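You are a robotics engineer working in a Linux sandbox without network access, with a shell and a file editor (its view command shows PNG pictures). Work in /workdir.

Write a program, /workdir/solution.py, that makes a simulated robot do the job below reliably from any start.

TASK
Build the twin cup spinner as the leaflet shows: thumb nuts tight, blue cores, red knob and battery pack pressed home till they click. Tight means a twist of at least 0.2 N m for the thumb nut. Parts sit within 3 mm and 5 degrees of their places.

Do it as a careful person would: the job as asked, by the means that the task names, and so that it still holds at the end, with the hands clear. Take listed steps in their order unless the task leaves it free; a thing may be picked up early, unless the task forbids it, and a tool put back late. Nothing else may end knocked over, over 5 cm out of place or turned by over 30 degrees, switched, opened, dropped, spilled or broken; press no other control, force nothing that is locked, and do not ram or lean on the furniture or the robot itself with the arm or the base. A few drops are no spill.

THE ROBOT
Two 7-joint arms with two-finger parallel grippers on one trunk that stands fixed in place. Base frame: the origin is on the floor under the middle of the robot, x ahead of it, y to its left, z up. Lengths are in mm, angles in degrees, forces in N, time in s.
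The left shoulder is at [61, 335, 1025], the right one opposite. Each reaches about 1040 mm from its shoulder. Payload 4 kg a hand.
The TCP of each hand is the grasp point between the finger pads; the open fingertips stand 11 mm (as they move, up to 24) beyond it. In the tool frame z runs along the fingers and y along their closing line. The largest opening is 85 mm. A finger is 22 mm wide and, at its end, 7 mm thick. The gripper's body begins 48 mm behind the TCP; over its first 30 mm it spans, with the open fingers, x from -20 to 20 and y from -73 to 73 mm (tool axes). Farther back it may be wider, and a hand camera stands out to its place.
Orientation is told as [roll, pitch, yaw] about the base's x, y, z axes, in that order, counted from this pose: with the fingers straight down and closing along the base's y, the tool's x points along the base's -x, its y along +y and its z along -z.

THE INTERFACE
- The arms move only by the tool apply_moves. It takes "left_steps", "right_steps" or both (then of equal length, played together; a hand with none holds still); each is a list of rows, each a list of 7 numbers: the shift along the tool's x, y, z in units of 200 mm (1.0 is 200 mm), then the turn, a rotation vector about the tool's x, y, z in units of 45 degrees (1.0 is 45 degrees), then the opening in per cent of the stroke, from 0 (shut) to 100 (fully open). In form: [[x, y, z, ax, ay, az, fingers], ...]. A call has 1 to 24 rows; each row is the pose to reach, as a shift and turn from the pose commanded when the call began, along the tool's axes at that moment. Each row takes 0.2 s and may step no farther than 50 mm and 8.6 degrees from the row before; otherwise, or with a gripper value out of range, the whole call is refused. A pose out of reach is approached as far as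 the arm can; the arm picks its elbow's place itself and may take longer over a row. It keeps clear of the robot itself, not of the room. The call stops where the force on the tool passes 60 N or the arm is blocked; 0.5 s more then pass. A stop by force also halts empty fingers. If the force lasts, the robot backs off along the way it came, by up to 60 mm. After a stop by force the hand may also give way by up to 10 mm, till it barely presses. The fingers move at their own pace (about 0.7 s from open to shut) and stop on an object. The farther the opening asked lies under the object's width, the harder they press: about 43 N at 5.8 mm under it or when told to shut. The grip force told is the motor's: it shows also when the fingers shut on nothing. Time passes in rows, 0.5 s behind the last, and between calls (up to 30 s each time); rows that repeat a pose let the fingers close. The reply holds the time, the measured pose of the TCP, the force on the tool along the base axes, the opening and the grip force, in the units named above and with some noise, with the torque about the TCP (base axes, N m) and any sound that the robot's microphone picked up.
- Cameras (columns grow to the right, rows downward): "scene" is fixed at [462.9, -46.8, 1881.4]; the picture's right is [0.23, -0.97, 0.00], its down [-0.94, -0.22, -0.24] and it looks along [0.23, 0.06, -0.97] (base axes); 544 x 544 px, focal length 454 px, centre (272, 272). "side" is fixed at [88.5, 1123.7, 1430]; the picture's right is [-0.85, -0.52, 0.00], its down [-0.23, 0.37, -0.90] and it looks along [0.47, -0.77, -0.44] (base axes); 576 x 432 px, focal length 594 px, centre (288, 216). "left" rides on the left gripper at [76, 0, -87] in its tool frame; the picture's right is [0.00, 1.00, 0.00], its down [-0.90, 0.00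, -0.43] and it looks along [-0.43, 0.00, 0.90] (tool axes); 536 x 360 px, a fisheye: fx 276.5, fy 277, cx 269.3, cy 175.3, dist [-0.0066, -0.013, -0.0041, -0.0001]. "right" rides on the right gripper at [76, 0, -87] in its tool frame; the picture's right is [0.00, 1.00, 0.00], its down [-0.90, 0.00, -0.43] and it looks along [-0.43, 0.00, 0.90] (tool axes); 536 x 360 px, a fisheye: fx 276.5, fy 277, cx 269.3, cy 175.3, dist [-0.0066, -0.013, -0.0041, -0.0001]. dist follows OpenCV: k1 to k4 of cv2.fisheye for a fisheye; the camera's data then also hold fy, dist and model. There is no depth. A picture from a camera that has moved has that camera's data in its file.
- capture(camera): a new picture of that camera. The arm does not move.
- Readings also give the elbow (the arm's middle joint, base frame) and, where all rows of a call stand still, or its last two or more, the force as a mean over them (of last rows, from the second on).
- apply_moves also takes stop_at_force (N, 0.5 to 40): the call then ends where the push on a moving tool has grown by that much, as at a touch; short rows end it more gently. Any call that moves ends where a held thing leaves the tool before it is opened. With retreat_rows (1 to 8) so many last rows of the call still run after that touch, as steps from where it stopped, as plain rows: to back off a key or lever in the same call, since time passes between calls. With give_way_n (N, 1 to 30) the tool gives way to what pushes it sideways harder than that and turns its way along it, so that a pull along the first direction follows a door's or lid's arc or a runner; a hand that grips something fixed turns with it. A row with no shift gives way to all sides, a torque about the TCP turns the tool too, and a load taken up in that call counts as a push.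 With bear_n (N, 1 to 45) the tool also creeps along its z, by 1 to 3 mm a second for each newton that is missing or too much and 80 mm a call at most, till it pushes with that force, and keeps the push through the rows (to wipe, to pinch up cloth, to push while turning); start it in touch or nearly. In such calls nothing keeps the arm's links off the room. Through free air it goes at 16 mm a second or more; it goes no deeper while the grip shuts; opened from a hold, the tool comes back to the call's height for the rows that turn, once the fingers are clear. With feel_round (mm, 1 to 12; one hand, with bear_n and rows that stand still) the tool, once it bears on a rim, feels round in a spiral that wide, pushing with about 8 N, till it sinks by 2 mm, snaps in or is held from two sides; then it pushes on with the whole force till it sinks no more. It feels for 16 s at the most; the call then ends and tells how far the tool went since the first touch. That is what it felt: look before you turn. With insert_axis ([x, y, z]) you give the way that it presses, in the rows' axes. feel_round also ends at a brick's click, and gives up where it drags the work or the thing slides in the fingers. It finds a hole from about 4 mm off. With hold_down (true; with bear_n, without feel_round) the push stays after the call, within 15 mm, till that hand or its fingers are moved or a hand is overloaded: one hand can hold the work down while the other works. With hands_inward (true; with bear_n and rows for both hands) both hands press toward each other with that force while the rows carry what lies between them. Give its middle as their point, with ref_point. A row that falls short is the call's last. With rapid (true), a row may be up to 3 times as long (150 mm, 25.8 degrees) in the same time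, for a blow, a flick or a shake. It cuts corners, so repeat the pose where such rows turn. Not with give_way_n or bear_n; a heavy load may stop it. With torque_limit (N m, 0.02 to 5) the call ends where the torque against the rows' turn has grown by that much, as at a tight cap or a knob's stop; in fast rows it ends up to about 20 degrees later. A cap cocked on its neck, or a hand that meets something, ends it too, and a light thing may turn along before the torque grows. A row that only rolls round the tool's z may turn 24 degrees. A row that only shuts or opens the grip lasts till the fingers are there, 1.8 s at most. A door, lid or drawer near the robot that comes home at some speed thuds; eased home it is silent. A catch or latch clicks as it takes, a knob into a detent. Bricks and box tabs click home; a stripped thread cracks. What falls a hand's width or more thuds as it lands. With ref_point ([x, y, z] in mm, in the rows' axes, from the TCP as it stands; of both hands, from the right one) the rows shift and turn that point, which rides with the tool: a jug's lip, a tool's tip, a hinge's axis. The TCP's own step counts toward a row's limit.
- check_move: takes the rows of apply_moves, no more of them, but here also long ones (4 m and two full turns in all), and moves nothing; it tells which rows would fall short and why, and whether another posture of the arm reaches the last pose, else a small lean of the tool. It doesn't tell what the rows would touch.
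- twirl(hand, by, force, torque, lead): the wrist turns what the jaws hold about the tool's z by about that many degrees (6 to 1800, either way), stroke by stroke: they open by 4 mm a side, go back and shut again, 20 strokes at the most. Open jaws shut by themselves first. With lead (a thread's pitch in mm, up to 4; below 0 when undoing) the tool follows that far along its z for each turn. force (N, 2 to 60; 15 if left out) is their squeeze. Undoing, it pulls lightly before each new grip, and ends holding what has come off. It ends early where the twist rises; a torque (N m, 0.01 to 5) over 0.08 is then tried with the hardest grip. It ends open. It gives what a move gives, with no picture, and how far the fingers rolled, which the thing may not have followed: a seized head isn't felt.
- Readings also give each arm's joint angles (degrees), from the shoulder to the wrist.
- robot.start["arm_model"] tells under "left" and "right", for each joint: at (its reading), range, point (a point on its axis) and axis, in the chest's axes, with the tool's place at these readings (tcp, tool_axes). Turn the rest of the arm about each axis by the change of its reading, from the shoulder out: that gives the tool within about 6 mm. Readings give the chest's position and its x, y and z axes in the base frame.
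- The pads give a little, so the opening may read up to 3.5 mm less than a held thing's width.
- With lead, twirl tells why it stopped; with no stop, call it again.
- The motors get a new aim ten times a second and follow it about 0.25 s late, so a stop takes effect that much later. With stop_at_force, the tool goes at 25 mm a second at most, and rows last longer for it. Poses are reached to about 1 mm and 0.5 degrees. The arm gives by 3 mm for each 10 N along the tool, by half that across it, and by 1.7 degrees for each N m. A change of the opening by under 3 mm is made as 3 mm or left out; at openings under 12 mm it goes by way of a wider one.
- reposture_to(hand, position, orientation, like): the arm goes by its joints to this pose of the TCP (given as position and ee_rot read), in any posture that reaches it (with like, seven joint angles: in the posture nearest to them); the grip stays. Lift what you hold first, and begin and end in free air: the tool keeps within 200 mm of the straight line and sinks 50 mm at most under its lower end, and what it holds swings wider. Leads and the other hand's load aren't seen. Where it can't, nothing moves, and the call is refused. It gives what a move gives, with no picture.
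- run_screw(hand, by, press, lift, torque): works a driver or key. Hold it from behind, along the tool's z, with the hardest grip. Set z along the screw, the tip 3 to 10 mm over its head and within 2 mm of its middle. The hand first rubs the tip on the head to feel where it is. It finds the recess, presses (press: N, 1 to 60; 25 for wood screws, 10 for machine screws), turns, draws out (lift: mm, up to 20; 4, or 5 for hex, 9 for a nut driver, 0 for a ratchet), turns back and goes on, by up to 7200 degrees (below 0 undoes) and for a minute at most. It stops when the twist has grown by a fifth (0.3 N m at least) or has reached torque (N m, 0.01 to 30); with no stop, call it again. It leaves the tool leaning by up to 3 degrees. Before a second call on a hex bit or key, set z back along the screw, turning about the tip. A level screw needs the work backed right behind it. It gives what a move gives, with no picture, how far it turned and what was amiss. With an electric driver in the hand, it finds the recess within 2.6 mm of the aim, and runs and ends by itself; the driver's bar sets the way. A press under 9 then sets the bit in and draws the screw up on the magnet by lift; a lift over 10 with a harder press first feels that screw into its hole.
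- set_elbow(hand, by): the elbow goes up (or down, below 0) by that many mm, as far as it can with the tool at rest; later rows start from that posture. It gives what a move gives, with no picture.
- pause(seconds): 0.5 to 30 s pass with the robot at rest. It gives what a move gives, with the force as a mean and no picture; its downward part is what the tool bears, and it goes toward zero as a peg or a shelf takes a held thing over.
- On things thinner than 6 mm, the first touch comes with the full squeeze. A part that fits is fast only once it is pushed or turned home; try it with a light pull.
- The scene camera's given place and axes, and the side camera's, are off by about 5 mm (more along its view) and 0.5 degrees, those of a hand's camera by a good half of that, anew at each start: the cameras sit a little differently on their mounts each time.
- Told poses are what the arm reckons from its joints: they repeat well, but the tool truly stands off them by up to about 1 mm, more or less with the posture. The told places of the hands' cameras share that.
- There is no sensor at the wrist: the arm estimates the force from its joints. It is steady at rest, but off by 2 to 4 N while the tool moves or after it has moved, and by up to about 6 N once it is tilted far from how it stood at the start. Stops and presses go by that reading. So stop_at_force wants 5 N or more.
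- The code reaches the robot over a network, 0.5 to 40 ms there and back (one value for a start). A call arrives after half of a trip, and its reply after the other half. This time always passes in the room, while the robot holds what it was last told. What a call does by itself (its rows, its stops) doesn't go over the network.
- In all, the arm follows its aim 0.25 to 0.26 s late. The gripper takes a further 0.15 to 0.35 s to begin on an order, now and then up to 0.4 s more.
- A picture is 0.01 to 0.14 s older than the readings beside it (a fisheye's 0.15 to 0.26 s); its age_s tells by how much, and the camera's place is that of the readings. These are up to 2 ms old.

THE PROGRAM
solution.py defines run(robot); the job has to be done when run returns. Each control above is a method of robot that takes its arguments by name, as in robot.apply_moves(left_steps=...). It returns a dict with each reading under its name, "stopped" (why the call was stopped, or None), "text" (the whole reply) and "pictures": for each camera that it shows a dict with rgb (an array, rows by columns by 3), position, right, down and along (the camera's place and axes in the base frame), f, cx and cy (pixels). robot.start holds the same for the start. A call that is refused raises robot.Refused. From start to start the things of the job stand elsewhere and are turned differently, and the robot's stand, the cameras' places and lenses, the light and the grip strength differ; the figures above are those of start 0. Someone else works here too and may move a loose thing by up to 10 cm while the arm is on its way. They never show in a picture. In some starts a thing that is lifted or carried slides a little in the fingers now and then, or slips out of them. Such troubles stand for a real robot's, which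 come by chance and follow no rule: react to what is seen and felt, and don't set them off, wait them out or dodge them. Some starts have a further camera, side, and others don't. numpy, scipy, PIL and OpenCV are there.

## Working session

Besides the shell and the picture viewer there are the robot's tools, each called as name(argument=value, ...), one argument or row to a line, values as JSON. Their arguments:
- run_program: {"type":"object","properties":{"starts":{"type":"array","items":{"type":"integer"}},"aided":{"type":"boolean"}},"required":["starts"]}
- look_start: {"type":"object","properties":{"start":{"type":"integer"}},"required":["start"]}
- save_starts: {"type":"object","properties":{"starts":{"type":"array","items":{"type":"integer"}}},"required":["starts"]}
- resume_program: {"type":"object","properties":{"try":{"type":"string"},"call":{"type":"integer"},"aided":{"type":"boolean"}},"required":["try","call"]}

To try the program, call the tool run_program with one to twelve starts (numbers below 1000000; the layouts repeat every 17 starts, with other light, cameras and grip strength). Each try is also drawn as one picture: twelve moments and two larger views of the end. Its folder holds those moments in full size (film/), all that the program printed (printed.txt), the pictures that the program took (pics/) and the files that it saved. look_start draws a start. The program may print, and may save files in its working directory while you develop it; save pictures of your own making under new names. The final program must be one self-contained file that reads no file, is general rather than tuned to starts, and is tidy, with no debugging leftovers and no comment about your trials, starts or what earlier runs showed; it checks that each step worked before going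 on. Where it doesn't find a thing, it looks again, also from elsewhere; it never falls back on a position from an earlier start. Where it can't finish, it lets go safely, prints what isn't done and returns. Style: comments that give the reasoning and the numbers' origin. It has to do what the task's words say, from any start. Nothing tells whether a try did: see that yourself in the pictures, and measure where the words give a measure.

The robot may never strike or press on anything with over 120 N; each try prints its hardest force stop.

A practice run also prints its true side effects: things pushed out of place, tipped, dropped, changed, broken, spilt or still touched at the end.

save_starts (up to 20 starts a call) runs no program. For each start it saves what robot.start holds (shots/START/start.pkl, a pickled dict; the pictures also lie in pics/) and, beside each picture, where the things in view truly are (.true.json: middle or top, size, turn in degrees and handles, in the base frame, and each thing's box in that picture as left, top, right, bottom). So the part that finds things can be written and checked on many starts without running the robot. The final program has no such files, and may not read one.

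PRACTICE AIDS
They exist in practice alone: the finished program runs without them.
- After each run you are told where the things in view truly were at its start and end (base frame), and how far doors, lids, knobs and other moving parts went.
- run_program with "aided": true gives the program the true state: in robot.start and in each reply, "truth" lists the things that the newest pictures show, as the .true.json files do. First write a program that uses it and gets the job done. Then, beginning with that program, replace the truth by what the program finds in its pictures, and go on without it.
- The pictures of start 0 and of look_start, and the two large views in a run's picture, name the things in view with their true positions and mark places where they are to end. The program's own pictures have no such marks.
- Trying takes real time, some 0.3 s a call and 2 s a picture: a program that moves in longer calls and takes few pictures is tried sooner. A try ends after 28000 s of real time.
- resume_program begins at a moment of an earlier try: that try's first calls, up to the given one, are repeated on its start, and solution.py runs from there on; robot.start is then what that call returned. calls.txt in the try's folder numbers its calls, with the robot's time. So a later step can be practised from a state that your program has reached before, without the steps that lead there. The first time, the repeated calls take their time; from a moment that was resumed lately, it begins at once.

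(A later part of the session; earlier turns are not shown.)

run_program(
  starts=[1,2,3,4,5,6,7,8,9,10,11,12],
)

```text
start 1: the program ran to its end; ended at 39 s after 28 calls; force stops 0; side effects: none; picture: runs/009_start1/film.png
truly, at the start (base frame, mm): spinner base middle [722.0, -71.0, 790.0], turned 5.0 degrees; pink drip pan middle [633.0, 355.0, 757.0], turned -85.0 degrees; bearing block middle [762.0, -236.0, 778.0], turned -89.0 degrees; clamp bar middle [763.0, -336.0, 762.0], turned -89.0 degrees; white arbor middle [793.0, 302.0, 771.0], turned -112.0 degrees; yellow gear middle [627.0, -245.0, 796.0], turned 94.0 degrees; pink drip pan middle [644.0, 225.0, 757.0], turned -85.0 degrees; bearing block middle [762.0, -286.0, 778.0], turned -89.0 degrees; clamp bar middle [763.0, -383.0, 762.0], turned -89.0 degrees; white arbor middle [848.0, 307.0, 771.0], turned -109.0 degrees; yellow gear middle [627.0, -309.0, 796.0], turned 93.0 degrees; spinner motor middle [557.0, -462.0, 791.0], turned 60.0 degrees; gear guard middle [766.0, -441.0, 801.0], turned -89.0 degrees; blue cup core middle [713.0, 356.0, 792.0], turned 170.0 degrees; blue cup core middle [723.0, 237.0, 792.0], turned 169.0 degrees; thumb nut middle [583.0, 246.0, 755.0], turned -82.0 degrees
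truly, at the end (base frame, mm): spinner base middle [722.0, -71.0, 790.0], turned 5.0 degrees; pink drip pan middle [633.0, 355.0, 757.0], turned -85.0 degrees; bearing block middle [762.0, -236.0, 778.0], turned -89.0 degrees; clamp bar middle [763.0, -336.0, 762.0], turned -89.0 degrees; white arbor middle [793.0, 302.0, 771.0], turned -112.0 degrees; yellow gear middle [627.0, -245.0, 796.0], turned 94.0 degrees; pink drip pan middle [644.0, 225.0, 757.0], turned -85.0 degrees; bearing block middle [762.0, -286.0, 778.0], turned -89.0 degrees; clamp bar middle [763.0, -383.0, 762.0], turned -89.0 degrees; white arbor middle [848.0, 307.0, 771.0], turned -109.0 degrees; yellow gear middle [627.0, -309.0, 796.0], turned 93.0 degrees; spinner motor middle [557.0, -462.0, 791.0], turned 60.0 degrees; gear guard middle [766.0, -441.0, 801.0], turned -89.0 degrees; blue cup core middle [713.0, 356.0, 792.0], turned 170.0 degrees; blue cup core middle [723.0, 237.0, 792.0], turned 169.0 degrees; thumb nut middle [583.0, 246.0, 755.0], turned -82.0 degrees
/workdir/runs/009_start1 True
38.9 57.16410040855408

start 2: the program ran to its end; ended at 41 s after 28 calls; force stops 0; side effects: none; picture: runs/009_start2/film.png
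truly, at the start (base frame, mm): spinner base middle [702.0, -13.0, 790.0], turned -89.0 degrees; pink drip pan middle [628.0, 370.0, 757.0], turned -90.0 degrees; bearing block middle [752.0, -237.0, 778.0], turned -87.0 degrees; clamp bar middle [758.0, -337.0, 762.0], turned -87.0 degrees; white arbor middle [783.0, 305.0, 771.0], turned -114.0 degrees; yellow gear middle [618.0, -251.0, 796.0], turned 96.0 degrees; pink drip pan middle [628.0, 240.0, 757.0], turned -90.0 degrees; bearing block middle [755.0, -287.0, 778.0], turned -87.0 degrees; clamp bar middle [760.0, -383.0, 762.0], turned -87.0 degrees; white arbor middle [838.0, 305.0, 771.0], turned -111.0 degrees; yellow gear middle [621.0, -316.0, 796.0], turned 96.0 degrees; spinner motor middle [575.0, -471.0, 791.0], turned 90.0 degrees; gear guard middle [765.0, -441.0, 801.0], turned -87.0 degrees; blue cup core middle [708.0, 365.0, 792.0], turned 144.0 degrees; blue cup core middle [708.0, 245.0, 792.0], turned 137.0 degrees; thumb nut middle [530.0, 425.0, 751.0], turned -131.0 degrees
truly, at the end (base frame, mm): spinner base middle [702.0, -13.0, 790.0], turned -89.0 degrees; pink drip pan middle [628.0, 370.0, 757.0], turned -90.0 degrees; bearing block middle [752.0, -237.0, 778.0], turned -87.0 degrees; clamp bar middle [758.0, -337.0, 762.0], turned -87.0 degrees; white arbor middle [783.0, 305.0, 771.0], turned -114.0 degrees; yellow gear middle [618.0, -251.0, 796.0], turned 96.0 degrees; pink drip pan middle [628.0, 240.0, 757.0], turned -90.0 degrees; bearing block middle [755.0, -287.0, 778.0], turned -87.0 degrees; clamp bar middle [760.0, -383.0, 762.0], turned -87.0 degrees; white arbor middle [838.0, 305.0, 771.0], turned -111.0 degrees; yellow gear middle [621.0, -316.0, 796.0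], turned 96.0 degrees; spinner motor middle [575.0, -471.0, 791.0], turned 90.0 degrees; gear guard middle [765.0, -441.0, 801.0], turned -87.0 degrees; blue cup core middle [708.0, 365.0, 792.0], turned 144.0 degrees; blue cup core middle [708.0, 245.0, 792.0], turned 137.0 degrees; thumb nut middle [530.0, 425.0, 751.0], turned -131.0 degrees
/workdir/runs/009_start2 True
40.7 59.23313927650452

start 3: the program ran to its end; ended at 38 s after 28 calls; force stops 0; side effects: none; picture: runs/009_start3/film.png
truly, at the start (base frame, mm): spinner base middle [690.0, 35.0, 790.0], turned 7.0 degrees; pink drip pan middle [627.0, 497.0, 757.0], turned -82.0 degrees; bearing block middle [775.0, -138.0, 778.0], turned -94.0 degrees; clamp bar middle [769.0, -238.0, 762.0], turned -94.0 degrees; white arbor middle [790.0, 454.0, 771.0], turned -110.0 degrees; yellow gear middle [640.0, -137.0, 796.0], turned 89.0 degrees; pink drip pan middle [645.0, 368.0, 757.0], turned -82.0 degrees; bearing block middle [772.0, -188.0, 778.0], turned -94.0 degrees; clamp bar middle [766.0, -285.0, 762.0], turned -94.0 degrees; white arbor middle [844.0, 462.0, 771.0], turned -107.0 degrees; yellow gear middle [636.0, -202.0, 796.0], turned 89.0 degrees; spinner motor middle [629.0, -313.0, 791.0], turned -94.0 degrees; gear guard middle [765.0, -343.0, 801.0], turned -94.0 degrees; blue cup core middle [707.0, 503.0, 792.0], turned 179.0 degrees; blue cup core middle [724.0, 384.0, 792.0], turned 7.0 degrees; thumb nut middle [730.0, 460.0, 755.0], turned 22.0 degrees
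truly, at the end (base frame, mm): spinner base middle [690.0, 35.0, 790.0], turned 7.0 degrees; pink drip pan middle [627.0, 497.0, 757.0], turned -82.0 degrees; bearing block middle [775.0, -138.0, 778.0], turned -94.0 degrees; clamp bar middle [769.0, -238.0, 762.0], turned -94.0 degrees; white arbor middle [790.0, 454.0, 771.0], turned -110.0 degrees; yellow gear middle [640.0, -137.0, 796.0], turned 89.0 degrees; pink drip pan middle [645.0, 368.0, 757.0], turned -82.0 degrees; bearing block middle [772.0, -188.0, 778.0], turned -94.0 degrees; clamp bar middle [766.0, -285.0, 762.0], turned -94.0 degrees; white arbor middle [844.0, 462.0, 771.0], turned -107.0 degrees; yellow gear middle [636.0, -202.0, 796.0], turned 89.0 degrees; spinner motor middle [629.0, -313.0, 791.0], turned -94.0 degrees; gear guard middle [765.0, -343.0, 801.0], turned -94.0 degrees; blue cup core middle [707.0, 503.0, 792.0], turned 179.0 degrees; blue cup core middle [724.0, 384.0, 792.0], turned 7.0 degrees; thumb nut middle [730.0, 460.0, 755.0], turned 22.0 degrees
/workdir/runs/009_start3 True
38.4 57.453792095184326

start 4: the program ran to its end; ended at 38 s after 28 calls; force stops 0; side effects: none; picture: runs/009_start4/film.png
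truly, at the start (base frame, mm): spinner base middle [695.0, -20.0, 790.0], turned -95.0 degrees; pink drip pan middle [640.0, 365.0, 757.0], turned -89.0 degrees; bearing block middle [763.0, -230.0, 778.0], turned -90.0 degrees; clamp bar middle [763.0, -330.0, 762.0], turned -90.0 degrees; white arbor middle [797.0, 304.0, 771.0], turned -115.0 degrees; yellow gear middle [628.0, -237.0, 796.0], turned 93.0 degrees; pink drip pan middle [644.0, 235.0, 757.0], turned -89.0 degrees; bearing block middle [763.0, -280.0, 778.0], turned -90.0 degrees; clamp bar middle [763.0, -377.0, 762.0], turned -90.0 degrees; white arbor middle [852.0, 306.0, 771.0], turned -112.0 degrees; yellow gear middle [628.0, -302.0, 796.0], turned 93.0 degrees; spinner motor middle [603.0, -442.0, 791.0], turned -134.0 degrees; gear guard middle [765.0, -435.0, 801.0], turned -90.0 degrees; blue cup core middle [720.0, 362.0, 792.0], turned -173.0 degrees; blue cup core middle [723.0, 242.0, 792.0], turned -173.0 degrees; thumb nut middle [546.0, 269.0, 751.0], turned -123.0 degrees
truly, at the end (base frame, mm): spinner base middle [695.0, -20.0, 790.0], turned -95.0 degrees; pink drip pan middle [640.0, 365.0, 757.0], turned -89.0 degrees; bearing block middle [763.0, -230.0, 778.0], turned -90.0 degrees; clamp bar middle [763.0, -330.0, 762.0], turned -90.0 degrees; white arbor middle [797.0, 304.0, 771.0], turned -115.0 degrees; yellow gear middle [628.0, -237.0, 796.0], turned 93.0 degrees; pink drip pan middle [644.0, 235.0, 757.0], turned -89.0 degrees; bearing block middle [763.0, -280.0, 778.0], turned -90.0 degrees; clamp bar middle [763.0, -377.0, 762.0], turned -90.0 degrees; white arbor middle [852.0, 306.0, 771.0], turned -112.0 degrees; yellow gear middle [628.0, -302.0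, 796.0], turned 93.0 degrees; spinner motor middle [603.0, -442.0, 791.0], turned -134.0 degrees; gear guard middle [765.0, -435.0, 801.0], turned -90.0 degrees; blue cup core middle [720.0, 362.0, 792.0], turned -173.0 degrees; blue cup core middle [723.0, 242.0, 792.0], turned -173.0 degrees; thumb nut middle [546.0, 269.0, 751.0], turned -123.0 degrees
/workdir/runs/009_start4 True
38.3 55.11092710494995

start 5: the program ran to its end; ended at 39 s after 28 calls; force stops 0; side effects: none; picture: runs/009_start5/film.png
truly, at the start (base frame, mm): spinner base middle [693.0, 102.0, 790.0], turned -165.0 degrees; pink drip pan middle [633.0, 525.0, 757.0], turned -88.0 degrees; bearing block middle [763.0, -80.0, 778.0], turned -90.0 degrees; clamp bar middle [763.0, -180.0, 762.0], turned -90.0 degrees; white arbor middle [790.0, 465.0, 771.0], turned -113.0 degrees; yellow gear middle [628.0, -87.0, 796.0], turned 95.0 degrees; pink drip pan middle [637.0, 395.0, 757.0], turned -88.0 degrees; bearing block middle [763.0, -130.0, 778.0], turned -90.0 degrees; clamp bar middle [763.0, -227.0, 762.0], turned -90.0 degrees; white arbor middle [845.0, 466.0, 771.0], turned -111.0 degrees; yellow gear middle [628.0, -152.0, 796.0], turned 95.0 degrees; spinner motor middle [628.0, -264.0, 791.0], turned -90.0 degrees; gear guard middle [765.0, -285.0, 801.0], turned -90.0 degrees; blue cup core middle [713.0, 522.0, 792.0], turned 0.0 degrees; blue cup core middle [717.0, 402.0, 792.0], turned 115.0 degrees; thumb nut middle [721.0, 477.0, 755.0], turned -148.0 degrees
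truly, at the end (base frame, mm): spinner base middle [693.0, 102.0, 790.0], turned -165.0 degrees; pink drip pan middle [633.0, 525.0, 757.0], turned -88.0 degrees; bearing block middle [763.0, -80.0, 778.0], turned -90.0 degrees; clamp bar middle [763.0, -180.0, 762.0], turned -90.0 degrees; white arbor middle [790.0, 465.0, 771.0], turned -113.0 degrees; yellow gear middle [628.0, -87.0, 796.0], turned 95.0 degrees; pink drip pan middle [637.0, 395.0, 757.0], turned -88.0 degrees; bearing block middle [763.0, -130.0, 778.0], turned -90.0 degrees; clamp bar middle [763.0, -227.0, 762.0], turned -90.0 degrees; white arbor middle [845.0, 466.0, 771.0], turned -111.0 degrees; yellow gear middle [628.0, -152.0, 796.0], turned 95.0 degrees; spinner motor middle [628.0, -264.0, 791.0], turned -90.0 degrees; gear guard middle [765.0, -285.0, 801.0], turned -90.0 degrees; blue cup core middle [713.0, 522.0, 792.0], turned 0.0 degrees; blue cup core middle [717.0, 402.0, 792.0], turned 115.0 degrees; thumb nut middle [721.0, 477.0, 755.0], turned -148.0 degrees
/workdir/runs/009_start5 True
39.2 57.715511322021484

start 6: the program ran to its end; ended at 39 s after 28 calls; force stops 0; side effects: none; picture: runs/009_start6/film.png
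truly, at the start (base frame, mm): spinner base middle [740.0, -9.0, 790.0], turned -94.0 degrees; pink drip pan middle [616.0, 384.0, 757.0], turned -90.0 degrees; bearing block middle [771.0, -235.0, 778.0], turned -92.0 degrees; clamp bar middle [767.0, -335.0, 762.0], turned -92.0 degrees; white arbor middle [770.0, 319.0, 771.0], turned -120.0 degrees; yellow gear middle [636.0, -237.0, 796.0], turned 92.0 degrees; pink drip pan middle [615.0, 254.0, 757.0], turned -90.0 degrees; bearing block middle [769.0, -285.0, 778.0], turned -92.0 degrees; clamp bar middle [766.0, -382.0, 762.0], turned -92.0 degrees; white arbor middle [825.0, 319.0, 771.0], turned -117.0 degrees; yellow gear middle [633.0, -302.0, 796.0], turned 92.0 degrees; spinner motor middle [630.0, -414.0, 791.0], turned -92.0 degrees; gear guard middle [766.0, -440.0, 801.0], turned -92.0 degrees; blue cup core middle [696.0, 379.0, 792.0], turned 179.0 degrees; blue cup core middle [695.0, 259.0, 792.0], turned 177.0 degrees; thumb nut middle [733.0, 426.0, 755.0], turned -177.0 degrees
truly, at the end (base frame, mm): spinner base middle [740.0, -9.0, 790.0], turned -94.0 degrees; pink drip pan middle [616.0, 384.0, 757.0], turned -90.0 degrees; bearing block middle [771.0, -235.0, 778.0], turned -92.0 degrees; clamp bar middle [767.0, -335.0, 762.0], turned -92.0 degrees; white arbor middle [770.0, 319.0, 771.0], turned -120.0 degrees; yellow gear middle [636.0, -237.0, 796.0], turned 92.0 degrees; pink drip pan middle [615.0, 254.0, 757.0], turned -90.0 degrees; bearing block middle [769.0, -285.0, 778.0], turned -92.0 degrees; clamp bar middle [766.0, -382.0, 762.0], turned -92.0 degrees; white arbor middle [825.0, 319.0, 771.0], turned -117.0 degrees; yellow gear middle [633.0, -302.0, 796.0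], turned 92.0 degrees; spinner motor middle [630.0, -414.0, 791.0], turned -92.0 degrees; gear guard middle [766.0, -440.0, 801.0], turned -92.0 degrees; blue cup core middle [696.0, 379.0, 792.0], turned 179.0 degrees; blue cup core middle [695.0, 259.0, 792.0], turned 177.0 degrees; thumb nut middle [733.0, 426.0, 755.0], turned -177.0 degrees
/workdir/runs/009_start6 True
39.5 53.584920167922974

start 7: the program ran to its end; ended at 40 s after 28 calls; force stops 0; side effects: none; picture: runs/009_start7/film.png
truly, at the start (base frame, mm): spinner base middle [706.0, 86.0, 790.0], turned -154.0 degrees; pink drip pan middle [640.0, 467.0, 757.0], turned -83.0 degrees; bearing block middle [763.0, -130.0, 778.0], turned -90.0 degrees; clamp bar middle [763.0, -230.0, 762.0], turned -90.0 degrees; white arbor middle [801.0, 421.0, 771.0], turned -106.0 degrees; yellow gear middle [628.0, -137.0, 796.0], turned 93.0 degrees; pink drip pan middle [655.0, 338.0, 757.0], turned -83.0 degrees; bearing block middle [763.0, -180.0, 778.0], turned -90.0 degrees; clamp bar middle [763.0, -277.0, 762.0], turned -90.0 degrees; white arbor middle [856.0, 427.0, 771.0], turned -106.0 degrees; yellow gear middle [628.0, -202.0, 796.0], turned 93.0 degrees; spinner motor middle [604.0, -369.0, 791.0], turned 124.0 degrees; gear guard middle [765.0, -335.0, 801.0], turned -90.0 degrees; blue cup core middle [720.0, 472.0, 792.0], turned 118.0 degrees; blue cup core middle [734.0, 353.0, 792.0], turned 117.0 degrees; thumb nut middle [572.0, 485.0, 755.0], turned -83.0 degrees
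truly, at the end (base frame, mm): spinner base middle [706.0, 86.0, 790.0], turned -154.0 degrees; pink drip pan middle [640.0, 467.0, 757.0], turned -83.0 degrees; bearing block middle [763.0, -130.0, 778.0], turned -90.0 degrees; clamp bar middle [763.0, -230.0, 762.0], turned -90.0 degrees; white arbor middle [801.0, 421.0, 771.0], turned -106.0 degrees; yellow gear middle [628.0, -137.0, 796.0], turned 93.0 degrees; pink drip pan middle [655.0, 338.0, 757.0], turned -83.0 degrees; bearing block middle [763.0, -180.0, 778.0], turned -90.0 degrees; clamp bar middle [763.0, -277.0, 762.0], turned -90.0 degrees; white arbor middle [856.0, 427.0, 771.0], turned -106.0 degrees; yellow gear middle [628.0, -202.0, 796.0], turned 93.0 degrees; spinner motor middle [604.0, -369.0, 791.0], turned 124.0 degrees; gear guard middle [765.0, -335.0, 801.0], turned -90.0 degrees; blue cup core middle [720.0, 472.0, 792.0], turned 118.0 degrees; blue cup core middle [734.0, 353.0, 792.0], turned 117.0 degrees; thumb nut middle [572.0, 485.0, 755.0], turned -83.0 degrees
/workdir/runs/009_start7 True
39.9 57.10767984390259

start 8: the program ran to its end; ended at 42 s after 28 calls; force stops 0; side effects: none; picture: runs/009_start8/film.png
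truly, at the start (base frame, mm): spinner base middle [711.0, 35.0, 790.0], turned -94.0 degrees; pink drip pan middle [583.0, 456.0, 757.0], turned 93.0 degrees; bearing block middle [764.0, -175.0, 778.0], turned -90.0 degrees; clamp bar middle [764.0, -275.0, 762.0], turned -90.0 degrees; white arbor middle [783.0, 355.0, 771.0], turned -120.0 degrees; yellow gear middle [629.0, -182.0, 796.0], turned 93.0 degrees; pink drip pan middle [628.0, 290.0, 757.0], turned -90.0 degrees; bearing block middle [764.0, -225.0, 778.0], turned -90.0 degrees; clamp bar middle [764.0, -322.0, 762.0], turned -90.0 degrees; white arbor middle [838.0, 355.0, 771.0], turned -117.0 degrees; yellow gear middle [629.0, -247.0, 796.0], turned 92.0 degrees; spinner motor middle [607.0, -399.0, 791.0], turned 89.0 degrees; gear guard middle [766.0, -380.0, 801.0], turned -90.0 degrees; blue cup core middle [708.0, 415.0, 792.0], turned 155.0 degrees; blue cup core middle [708.0, 295.0, 792.0], turned 136.0 degrees; thumb nut middle [560.0, 216.0, 749.0], turned -145.0 degrees
truly, at the end (base frame, mm): spinner base middle [711.0, 35.0, 790.0], turned -94.0 degrees; pink drip pan middle [583.0, 456.0, 757.0], turned 93.0 degrees; bearing block middle [764.0, -175.0, 778.0], turned -90.0 degrees; clamp bar middle [764.0, -275.0, 762.0], turned -90.0 degrees; white arbor middle [783.0, 355.0, 771.0], turned -120.0 degrees; yellow gear middle [629.0, -182.0, 796.0], turned 93.0 degrees; pink drip pan middle [628.0, 290.0, 757.0], turned -90.0 degrees; bearing block middle [764.0, -225.0, 778.0], turned -90.0 degrees; clamp bar middle [764.0, -322.0, 762.0], turned -90.0 degrees; white arbor middle [838.0, 355.0, 771.0], turned -117.0 degrees; yellow gear middle [629.0, -247.0, 796.0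], turned 92.0 degrees; spinner motor middle [607.0, -399.0, 791.0], turned 89.0 degrees; gear guard middle [766.0, -380.0, 801.0], turned -90.0 degrees; blue cup core middle [708.0, 415.0, 792.0], turned 155.0 degrees; blue cup core middle [708.0, 295.0, 792.0], turned 136.0 degrees; thumb nut middle [560.0, 216.0, 749.0], turned -145.0 degrees
/workdir/runs/009_start8 True
41.7 55.41932678222656

start 9: the program ran to its end; ended at 41 s after 28 calls; force stops 0; side effects: none; picture: runs/009_start9/film.png
truly, at the start (base frame, mm): spinner base middle [724.0, 125.0, 790.0], turned -91.0 degrees; pink drip pan middle [634.0, 528.0, 757.0], turned -85.0 degrees; bearing block middle [763.0, -80.0, 778.0], turned -90.0 degrees; clamp bar middle [763.0, -180.0, 762.0], turned -90.0 degrees; white arbor middle [794.0, 476.0, 771.0], turned -112.0 degrees; yellow gear middle [628.0, -87.0, 796.0], turned 94.0 degrees; pink drip pan middle [645.0, 398.0, 757.0], turned -85.0 degrees; bearing block middle [763.0, -130.0, 778.0], turned -90.0 degrees; clamp bar middle [763.0, -227.0, 762.0], turned -90.0 degrees; white arbor middle [849.0, 481.0, 771.0], turned -109.0 degrees; yellow gear middle [628.0, -152.0, 796.0], turned 94.0 degrees; spinner motor middle [548.0, -310.0, 791.0], turned 120.0 degrees; gear guard middle [765.0, -285.0, 801.0], turned -90.0 degrees; blue cup core middle [715.0, 530.0, 792.0], turned -175.0 degrees; blue cup core middle [725.0, 410.0, 792.0], turned -174.0 degrees; thumb nut middle [561.0, 594.0, 751.0], turned 96.0 degrees
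truly, at the end (base frame, mm): spinner base middle [724.0, 125.0, 790.0], turned -91.0 degrees; pink drip pan middle [634.0, 528.0, 757.0], turned -85.0 degrees; bearing block middle [763.0, -80.0, 778.0], turned -90.0 degrees; clamp bar middle [763.0, -180.0, 762.0], turned -90.0 degrees; white arbor middle [794.0, 476.0, 771.0], turned -112.0 degrees; yellow gear middle [628.0, -87.0, 796.0], turned 94.0 degrees; pink drip pan middle [645.0, 398.0, 757.0], turned -85.0 degrees; bearing block middle [763.0, -130.0, 778.0], turned -90.0 degrees; clamp bar middle [763.0, -227.0, 762.0], turned -90.0 degrees; white arbor middle [849.0, 481.0, 771.0], turned -109.0 degrees; yellow gear middle [628.0, -152.0, 796.0], turned 94.0 degrees; spinner motor middle [548.0, -310.0, 791.0], turned 120.0 degrees; gear guard middle [765.0, -285.0, 801.0], turned -90.0 degrees; blue cup core middle [715.0, 530.0, 792.0], turned -175.0 degrees; blue cup core middle [725.0, 410.0, 792.0], turned -174.0 degrees; thumb nut middle [561.0, 594.0, 751.0], turned 96.0 degrees
/workdir/runs/009_start9 True
41.3 60.13865518569946

start 10: the program ran to its end; ended at 40 s after 28 calls; force stops 0; side effects: none; picture: runs/009_start10/film.png
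truly, at the start (base frame, mm): spinner base middle [725.0, 134.0, 790.0], turned -84.0 degrees; pink drip pan middle [649.0, 525.0, 757.0], turned -86.0 degrees; bearing block middle [763.0, -80.0, 778.0], turned -90.0 degrees; clamp bar middle [763.0, -180.0, 762.0], turned -90.0 degrees; white arbor middle [808.0, 470.0, 771.0], turned -115.0 degrees; yellow gear middle [628.0, -87.0, 796.0], turned 93.0 degrees; pink drip pan middle [658.0, 395.0, 757.0], turned -86.0 degrees; bearing block middle [763.0, -130.0, 778.0], turned -90.0 degrees; clamp bar middle [763.0, -227.0, 762.0], turned -90.0 degrees; white arbor middle [863.0, 474.0, 771.0], turned -113.0 degrees; yellow gear middle [628.0, -152.0, 796.0], turned 93.0 degrees; spinner motor middle [585.0, -283.0, 791.0], turned 57.0 degrees; gear guard middle [765.0, -285.0, 801.0], turned -90.0 degrees; blue cup core middle [729.0, 525.0, 792.0], turned 178.0 degrees; blue cup core middle [737.0, 405.0, 792.0], turned 176.0 degrees; thumb nut middle [544.0, 594.0, 747.0], turned -41.0 degrees
truly, at the end (base frame, mm): spinner base middle [725.0, 134.0, 790.0], turned -84.0 degrees; pink drip pan middle [649.0, 525.0, 757.0], turned -86.0 degrees; bearing block middle [763.0, -80.0, 778.0], turned -90.0 degrees; clamp bar middle [763.0, -180.0, 762.0], turned -90.0 degrees; white arbor middle [808.0, 470.0, 771.0], turned -115.0 degrees; yellow gear middle [628.0, -87.0, 796.0], turned 93.0 degrees; pink drip pan middle [658.0, 395.0, 757.0], turned -86.0 degrees; bearing block middle [763.0, -130.0, 778.0], turned -90.0 degrees; clamp bar middle [763.0, -227.0, 762.0], turned -90.0 degrees; white arbor middle [863.0, 474.0, 771.0], turned -113.0 degrees; yellow gear middle [628.0, -152.0, 796.0],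 turned 93.0 degrees; spinner motor middle [585.0, -283.0, 791.0], turned 57.0 degrees; gear guard middle [765.0, -285.0, 801.0], turned -90.0 degrees; blue cup core middle [729.0, 525.0, 792.0], turned 178.0 degrees; blue cup core middle [737.0, 405.0, 792.0], turned 176.0 degrees; thumb nut middle [544.0, 594.0, 747.0], turned -41.0 degrees
/workdir/runs/009_start10 True
40.0 54.688504457473755

start 11: the program ran to its end; ended at 39 s after 28 calls; force stops 0; side effects: none; picture: runs/009_start11/film.png
truly, at the start (base frame, mm): spinner base middle [700.0, -22.0, 790.0], turned -93.0 degrees; pink drip pan middle [663.0, 404.0, 757.0], turned -91.0 degrees; bearing block middle [763.0, -230.0, 778.0], turned -90.0 degrees; clamp bar middle [763.0, -330.0, 762.0], turned -90.0 degrees; white arbor middle [817.0, 336.0, 771.0], turned -114.0 degrees; yellow gear middle [628.0, -237.0, 796.0], turned 93.0 degrees; pink drip pan middle [660.0, 274.0, 757.0], turned -91.0 degrees; bearing block middle [763.0, -280.0, 778.0], turned -90.0 degrees; clamp bar middle [763.0, -377.0, 762.0], turned -90.0 degrees; white arbor middle [872.0, 335.0, 771.0], turned -112.0 degrees; yellow gear middle [628.0, -302.0, 796.0], turned 93.0 degrees; spinner motor middle [592.0, -464.0, 791.0], turned 126.0 degrees; gear guard middle [765.0, -435.0, 801.0], turned -90.0 degrees; blue cup core middle [743.0, 398.0, 792.0], turned 120.0 degrees; blue cup core middle [740.0, 278.0, 792.0], turned 117.0 degrees; thumb nut middle [733.0, 212.0, 755.0], turned 58.0 degrees
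truly, at the end (base frame, mm): spinner base middle [700.0, -22.0, 790.0], turned -93.0 degrees; pink drip pan middle [663.0, 404.0, 757.0], turned -91.0 degrees; bearing block middle [763.0, -230.0, 778.0], turned -90.0 degrees; clamp bar middle [763.0, -330.0, 762.0], turned -90.0 degrees; white arbor middle [817.0, 336.0, 771.0], turned -114.0 degrees; yellow gear middle [628.0, -237.0, 796.0], turned 93.0 degrees; pink drip pan middle [660.0, 274.0, 757.0], turned -91.0 degrees; bearing block middle [763.0, -280.0, 778.0], turned -90.0 degrees; clamp bar middle [763.0, -377.0, 762.0], turned -90.0 degrees; white arbor middle [872.0, 335.0, 771.0], turned -112.0 degrees; yellow gear middle [628.0, -302.0, 796.0], turned 93.0 degrees; spinner motor middle [592.0, -464.0, 791.0], turned 126.0 degrees; gear guard middle [765.0, -435.0, 801.0], turned -90.0 degrees; blue cup core middle [743.0, 398.0, 792.0], turned 120.0 degrees; blue cup core middle [740.0, 278.0, 792.0], turned 117.0 degrees; thumb nut middle [733.0, 212.0, 755.0], turned 58.0 degrees
/workdir/runs/009_start11 True
39.5 58.92973875999451

start 12: the program ran to its end; ended at 39 s after 28 calls; force stops 0; side effects: none; picture: runs/009_start12/film.png
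truly, at the start (base frame, mm): spinner base middle [724.0, -13.0, 790.0], turned -176.0 degrees; pink drip pan middle [615.0, 376.0, 757.0], turned -84.0 degrees; bearing block middle [767.0, -215.0, 778.0], turned -87.0 degrees; clamp bar middle [772.0, -315.0, 762.0], turned -87.0 degrees; white arbor middle [777.0, 329.0, 771.0], turned -103.0 degrees; yellow gear middle [633.0, -229.0, 796.0], turned 98.0 degrees; pink drip pan middle [630.0, 247.0, 757.0], turned -84.0 degrees; bearing block middle [770.0, -265.0, 778.0], turned -87.0 degrees; clamp bar middle [774.0, -362.0, 762.0], turned -87.0 degrees; white arbor middle [831.0, 335.0, 771.0], turned -103.0 degrees; yellow gear middle [636.0, -294.0, 796.0], turned 98.0 degrees; spinner motor middle [622.0, -402.0, 791.0], turned 129.0 degrees; gear guard middle [779.0, -420.0, 801.0], turned -87.0 degrees; blue cup core middle [695.0, 380.0, 792.0], turned 124.0 degrees; blue cup core middle [709.0, 261.0, 792.0], turned 123.0 degrees; thumb nut middle [548.0, 393.0, 755.0], turned -84.0 degrees
truly, at the end (base frame, mm): spinner base middle [724.0, -13.0, 790.0], turned -176.0 degrees; pink drip pan middle [615.0, 376.0, 757.0], turned -84.0 degrees; bearing block middle [767.0, -215.0, 778.0], turned -87.0 degrees; clamp bar middle [772.0, -315.0, 762.0], turned -87.0 degrees; white arbor middle [777.0, 329.0, 771.0], turned -103.0 degrees; yellow gear middle [633.0, -229.0, 796.0], turned 98.0 degrees; pink drip pan middle [630.0, 247.0, 757.0], turned -84.0 degrees; bearing block middle [770.0, -265.0, 778.0], turned -87.0 degrees; clamp bar middle [774.0, -362.0, 762.0], turned -87.0 degrees; white arbor middle [831.0, 335.0, 771.0], turned -103.0 degrees; yellow gear middle [636.0, -294.0,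 796.0], turned 98.0 degrees; spinner motor middle [622.0, -402.0, 791.0], turned 129.0 degrees; gear guard middle [779.0, -420.0, 801.0], turned -87.0 degrees; blue cup core middle [695.0, 380.0, 792.0], turned 124.0 degrees; blue cup core middle [709.0, 261.0, 792.0], turned 123.0 degrees; thumb nut middle [548.0, 393.0, 755.0], turned -84.0 degrees
/workdir/runs/009_start12 True
39.1 55.68529272079468
```

run_program(
  starts=[13,14,15,16],
)

```text
start 13: the program ran to its end; ended at 38 s after 28 calls; force stops 0; side effects: none; picture: runs/010_start13/film.png
truly, at the start (base frame, mm): spinner base middle [700.0, 34.0, 790.0], turned -12.0 degrees; pink drip pan middle [656.0, 398.0, 757.0], turned -96.0 degrees; bearing block middle [752.0, -156.0, 778.0], turned -83.0 degrees; clamp bar middle [764.0, -256.0, 762.0], turned -83.0 degrees; white arbor middle [804.0, 319.0, 771.0], turned -117.0 degrees; yellow gear middle [618.0, -180.0, 796.0], turned 99.0 degrees; pink drip pan middle [643.0, 269.0, 757.0], turned -96.0 degrees; bearing block middle [758.0, -206.0, 778.0], turned -83.0 degrees; clamp bar middle [769.0, -302.0, 762.0], turned -83.0 degrees; white arbor middle [859.0, 313.0, 771.0], turned -117.0 degrees; yellow gear middle [626.0, -244.0, 796.0], turned 99.0 degrees; spinner motor middle [640.0, -355.0, 791.0], turned -83.0 degrees; gear guard middle [778.0, -360.0, 801.0], turned -83.0 degrees; blue cup core middle [735.0, 386.0, 792.0], turned 119.0 degrees; blue cup core middle [723.0, 266.0, 792.0], turned 117.0 degrees; thumb nut middle [594.0, 430.0, 755.0], turned -96.0 degrees
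truly, at the end (base frame, mm): spinner base middle [700.0, 34.0, 790.0], turned -12.0 degrees; pink drip pan middle [656.0, 398.0, 757.0], turned -96.0 degrees; bearing block middle [752.0, -156.0, 778.0], turned -83.0 degrees; clamp bar middle [764.0, -256.0, 762.0], turned -83.0 degrees; white arbor middle [804.0, 319.0, 771.0], turned -117.0 degrees; yellow gear middle [618.0, -180.0, 796.0], turned 99.0 degrees; pink drip pan middle [643.0, 269.0, 757.0], turned -96.0 degrees; bearing block middle [758.0, -206.0, 778.0], turned -83.0 degrees; clamp bar middle [769.0, -302.0, 762.0], turned -83.0 degrees; white arbor middle [859.0, 313.0, 771.0], turned -117.0 degrees; yellow gear middle [626.0, -244.0, 796.0], turned 99.0 degrees; spinner motor middle [640.0, -355.0, 791.0], turned -83.0 degrees; gear guard middle [778.0, -360.0, 801.0], turned -83.0 degrees; blue cup core middle [735.0, 386.0, 792.0], turned 119.0 degrees; blue cup core middle [723.0, 266.0, 792.0], turned 117.0 degrees; thumb nut middle [594.0, 430.0, 755.0], turned -96.0 degrees
/workdir/runs/010_start13 True
37.8 51.40245747566223

start 14: the program ran to its end; ended at 39 s after 28 calls; force stops 0; side effects: none; picture: runs/010_start14/film.png
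truly, at the start (base frame, mm): spinner base middle [727.0, 81.0, 790.0], turned -89.0 degrees; pink drip pan middle [649.0, 477.0, 757.0], turned -95.0 degrees; bearing block middle [773.0, -131.0, 778.0], turned -92.0 degrees; clamp bar middle [770.0, -231.0, 762.0], turned -92.0 degrees; white arbor middle [798.0, 400.0, 771.0], turned -119.0 degrees; yellow gear middle [638.0, -133.0, 796.0], turned 92.0 degrees; pink drip pan middle [638.0, 348.0, 757.0], turned -95.0 degrees; bearing block middle [771.0, -181.0, 778.0], turned -92.0 degrees; clamp bar middle [768.0, -278.0, 762.0], turned -92.0 degrees; white arbor middle [853.0, 396.0, 771.0], turned -116.0 degrees; yellow gear middle [636.0, -198.0, 796.0], turned 92.0 degrees; spinner motor middle [632.0, -310.0, 791.0], turned -92.0 degrees; gear guard middle [768.0, -336.0, 801.0], turned -92.0 degrees; blue cup core middle [728.0, 466.0, 792.0], turned 115.0 degrees; blue cup core middle [719.0, 346.0, 792.0], turned 111.0 degrees; thumb nut middle [585.0, 410.0, 755.0], turned -110.0 degrees
truly, at the end (base frame, mm): spinner base middle [727.0, 81.0, 790.0], turned -89.0 degrees; pink drip pan middle [649.0, 477.0, 757.0], turned -95.0 degrees; bearing block middle [773.0, -131.0, 778.0], turned -92.0 degrees; clamp bar middle [770.0, -231.0, 762.0], turned -92.0 degrees; white arbor middle [798.0, 400.0, 771.0], turned -119.0 degrees; yellow gear middle [638.0, -133.0, 796.0], turned 92.0 degrees; pink drip pan middle [638.0, 348.0, 757.0], turned -95.0 degrees; bearing block middle [771.0, -181.0, 778.0], turned -92.0 degrees; clamp bar middle [768.0, -278.0, 762.0], turned -92.0 degrees; white arbor middle [853.0, 396.0, 771.0], turned -116.0 degrees; yellow gear middle [636.0, -198.0, 796.0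], turned 92.0 degrees; spinner motor middle [632.0, -310.0, 791.0], turned -92.0 degrees; gear guard middle [768.0, -336.0, 801.0], turned -92.0 degrees; blue cup core middle [728.0, 466.0, 792.0], turned 115.0 degrees; blue cup core middle [719.0, 346.0, 792.0], turned 111.0 degrees; thumb nut middle [585.0, 410.0, 755.0], turned -110.0 degrees
/workdir/runs/010_start14 True
39.4 53.35019516944885

start 15: the program ran to its end; ended at 41 s after 28 calls; force stops 0; side effects: none; picture: runs/010_start15/film.png
truly, at the start (base frame, mm): spinner base middle [735.0, 85.0, 790.0], turned -94.0 degrees; pink drip pan middle [618.0, 517.0, 757.0], turned -158.0 degrees; bearing block middle [763.0, -130.0, 778.0], turned -90.0 degrees; clamp bar middle [763.0, -230.0, 762.0], turned -90.0 degrees; white arbor middle [792.0, 404.0, 771.0], turned -116.0 degrees; yellow gear middle [628.0, -137.0, 796.0], turned 94.0 degrees; pink drip pan middle [638.0, 337.0, 757.0], turned -89.0 degrees; bearing block middle [763.0, -180.0, 778.0], turned -90.0 degrees; clamp bar middle [763.0, -277.0, 762.0], turned -90.0 degrees; white arbor middle [847.0, 405.0, 771.0], turned -113.0 degrees; yellow gear middle [628.0, -202.0, 796.0], turned 94.0 degrees; spinner motor middle [623.0, -293.0, 791.0], turned 78.0 degrees; gear guard middle [765.0, -335.0, 801.0], turned -90.0 degrees; blue cup core middle [716.0, 463.0, 792.0], turned 168.0 degrees; blue cup core middle [718.0, 343.0, 792.0], turned 165.0 degrees; thumb nut middle [709.0, 542.0, 749.0], turned 58.0 degrees
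truly, at the end (base frame, mm): spinner base middle [735.0, 85.0, 790.0], turned -94.0 degrees; pink drip pan middle [618.0, 517.0, 757.0], turned -158.0 degrees; bearing block middle [763.0, -130.0, 778.0], turned -90.0 degrees; clamp bar middle [763.0, -230.0, 762.0], turned -90.0 degrees; white arbor middle [792.0, 404.0, 771.0], turned -116.0 degrees; yellow gear middle [628.0, -137.0, 796.0], turned 94.0 degrees; pink drip pan middle [638.0, 337.0, 757.0], turned -89.0 degrees; bearing block middle [763.0, -180.0, 778.0], turned -90.0 degrees; clamp bar middle [763.0, -277.0, 762.0], turned -90.0 degrees; white arbor middle [847.0, 405.0, 771.0], turned -113.0 degrees; yellow gear middle [628.0, -202.0, 796.0], turned 94.0 degrees; spinner motor middle [623.0, -293.0, 791.0], turned 78.0 degrees; gear guard middle [765.0, -335.0, 801.0], turned -90.0 degrees; blue cup core middle [716.0, 463.0, 792.0], turned 168.0 degrees; blue cup core middle [718.0, 343.0, 792.0], turned 165.0 degrees; thumb nut middle [709.0, 542.0, 749.0], turned 58.0 degrees
/workdir/runs/010_start15 True
41.0 52.5267174243927

start 16: the program ran to its end; ended at 41 s after 28 calls; force stops 0; side effects: none; picture: runs/010_start16/film.png
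truly, at the start (base frame, mm): spinner base middle [745.0, 83.0, 790.0], turned -91.0 degrees; pink drip pan middle [632.0, 486.0, 757.0], turned -93.0 degrees; bearing block middle [751.0, -126.0, 778.0], turned -92.0 degrees; clamp bar middle [748.0, -226.0, 762.0], turned -92.0 degrees; white arbor middle [783.0, 413.0, 771.0], turned -118.0 degrees; yellow gear middle [616.0, -129.0, 796.0], turned 91.0 degrees; pink drip pan middle [625.0, 356.0, 757.0], turned -93.0 degrees; bearing block middle [749.0, -176.0, 778.0], turned -92.0 degrees; clamp bar middle [746.0, -273.0, 762.0], turned -92.0 degrees; white arbor middle [838.0, 410.0, 771.0], turned -115.0 degrees; yellow gear middle [614.0, -194.0, 796.0], turned 91.0 degrees; spinner motor middle [595.0, -340.0, 791.0], turned 129.0 degrees; gear guard middle [747.0, -331.0, 801.0], turned -92.0 degrees; blue cup core middle [711.0, 477.0, 792.0], turned -4.0 degrees; blue cup core middle [705.0, 357.0, 792.0], turned 176.0 degrees; thumb nut middle [537.0, 530.0, 751.0], turned -90.0 degrees
truly, at the end (base frame, mm): spinner base middle [745.0, 83.0, 790.0], turned -91.0 degrees; pink drip pan middle [632.0, 486.0, 757.0], turned -93.0 degrees; bearing block middle [751.0, -126.0, 778.0], turned -92.0 degrees; clamp bar middle [748.0, -226.0, 762.0], turned -92.0 degrees; white arbor middle [783.0, 413.0, 771.0], turned -118.0 degrees; yellow gear middle [616.0, -129.0, 796.0], turned 91.0 degrees; pink drip pan middle [625.0, 356.0, 757.0], turned -93.0 degrees; bearing block middle [749.0, -176.0, 778.0], turned -92.0 degrees; clamp bar middle [746.0, -273.0, 762.0], turned -92.0 degrees; white arbor middle [838.0, 410.0, 771.0], turned -115.0 degrees; yellow gear middle [614.0, -194.0, 796.0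], turned 91.0 degrees; spinner motor middle [595.0, -340.0, 791.0], turned 129.0 degrees; gear guard middle [747.0, -331.0, 801.0], turned -92.0 degrees; blue cup core middle [711.0, 477.0, 792.0], turned -4.0 degrees; blue cup core middle [705.0, 357.0, 792.0], turned 176.0 degrees; thumb nut middle [537.0, 530.0, 751.0], turned -90.0 degrees
/workdir/runs/010_start16 True
41.1 52.50548028945923
```

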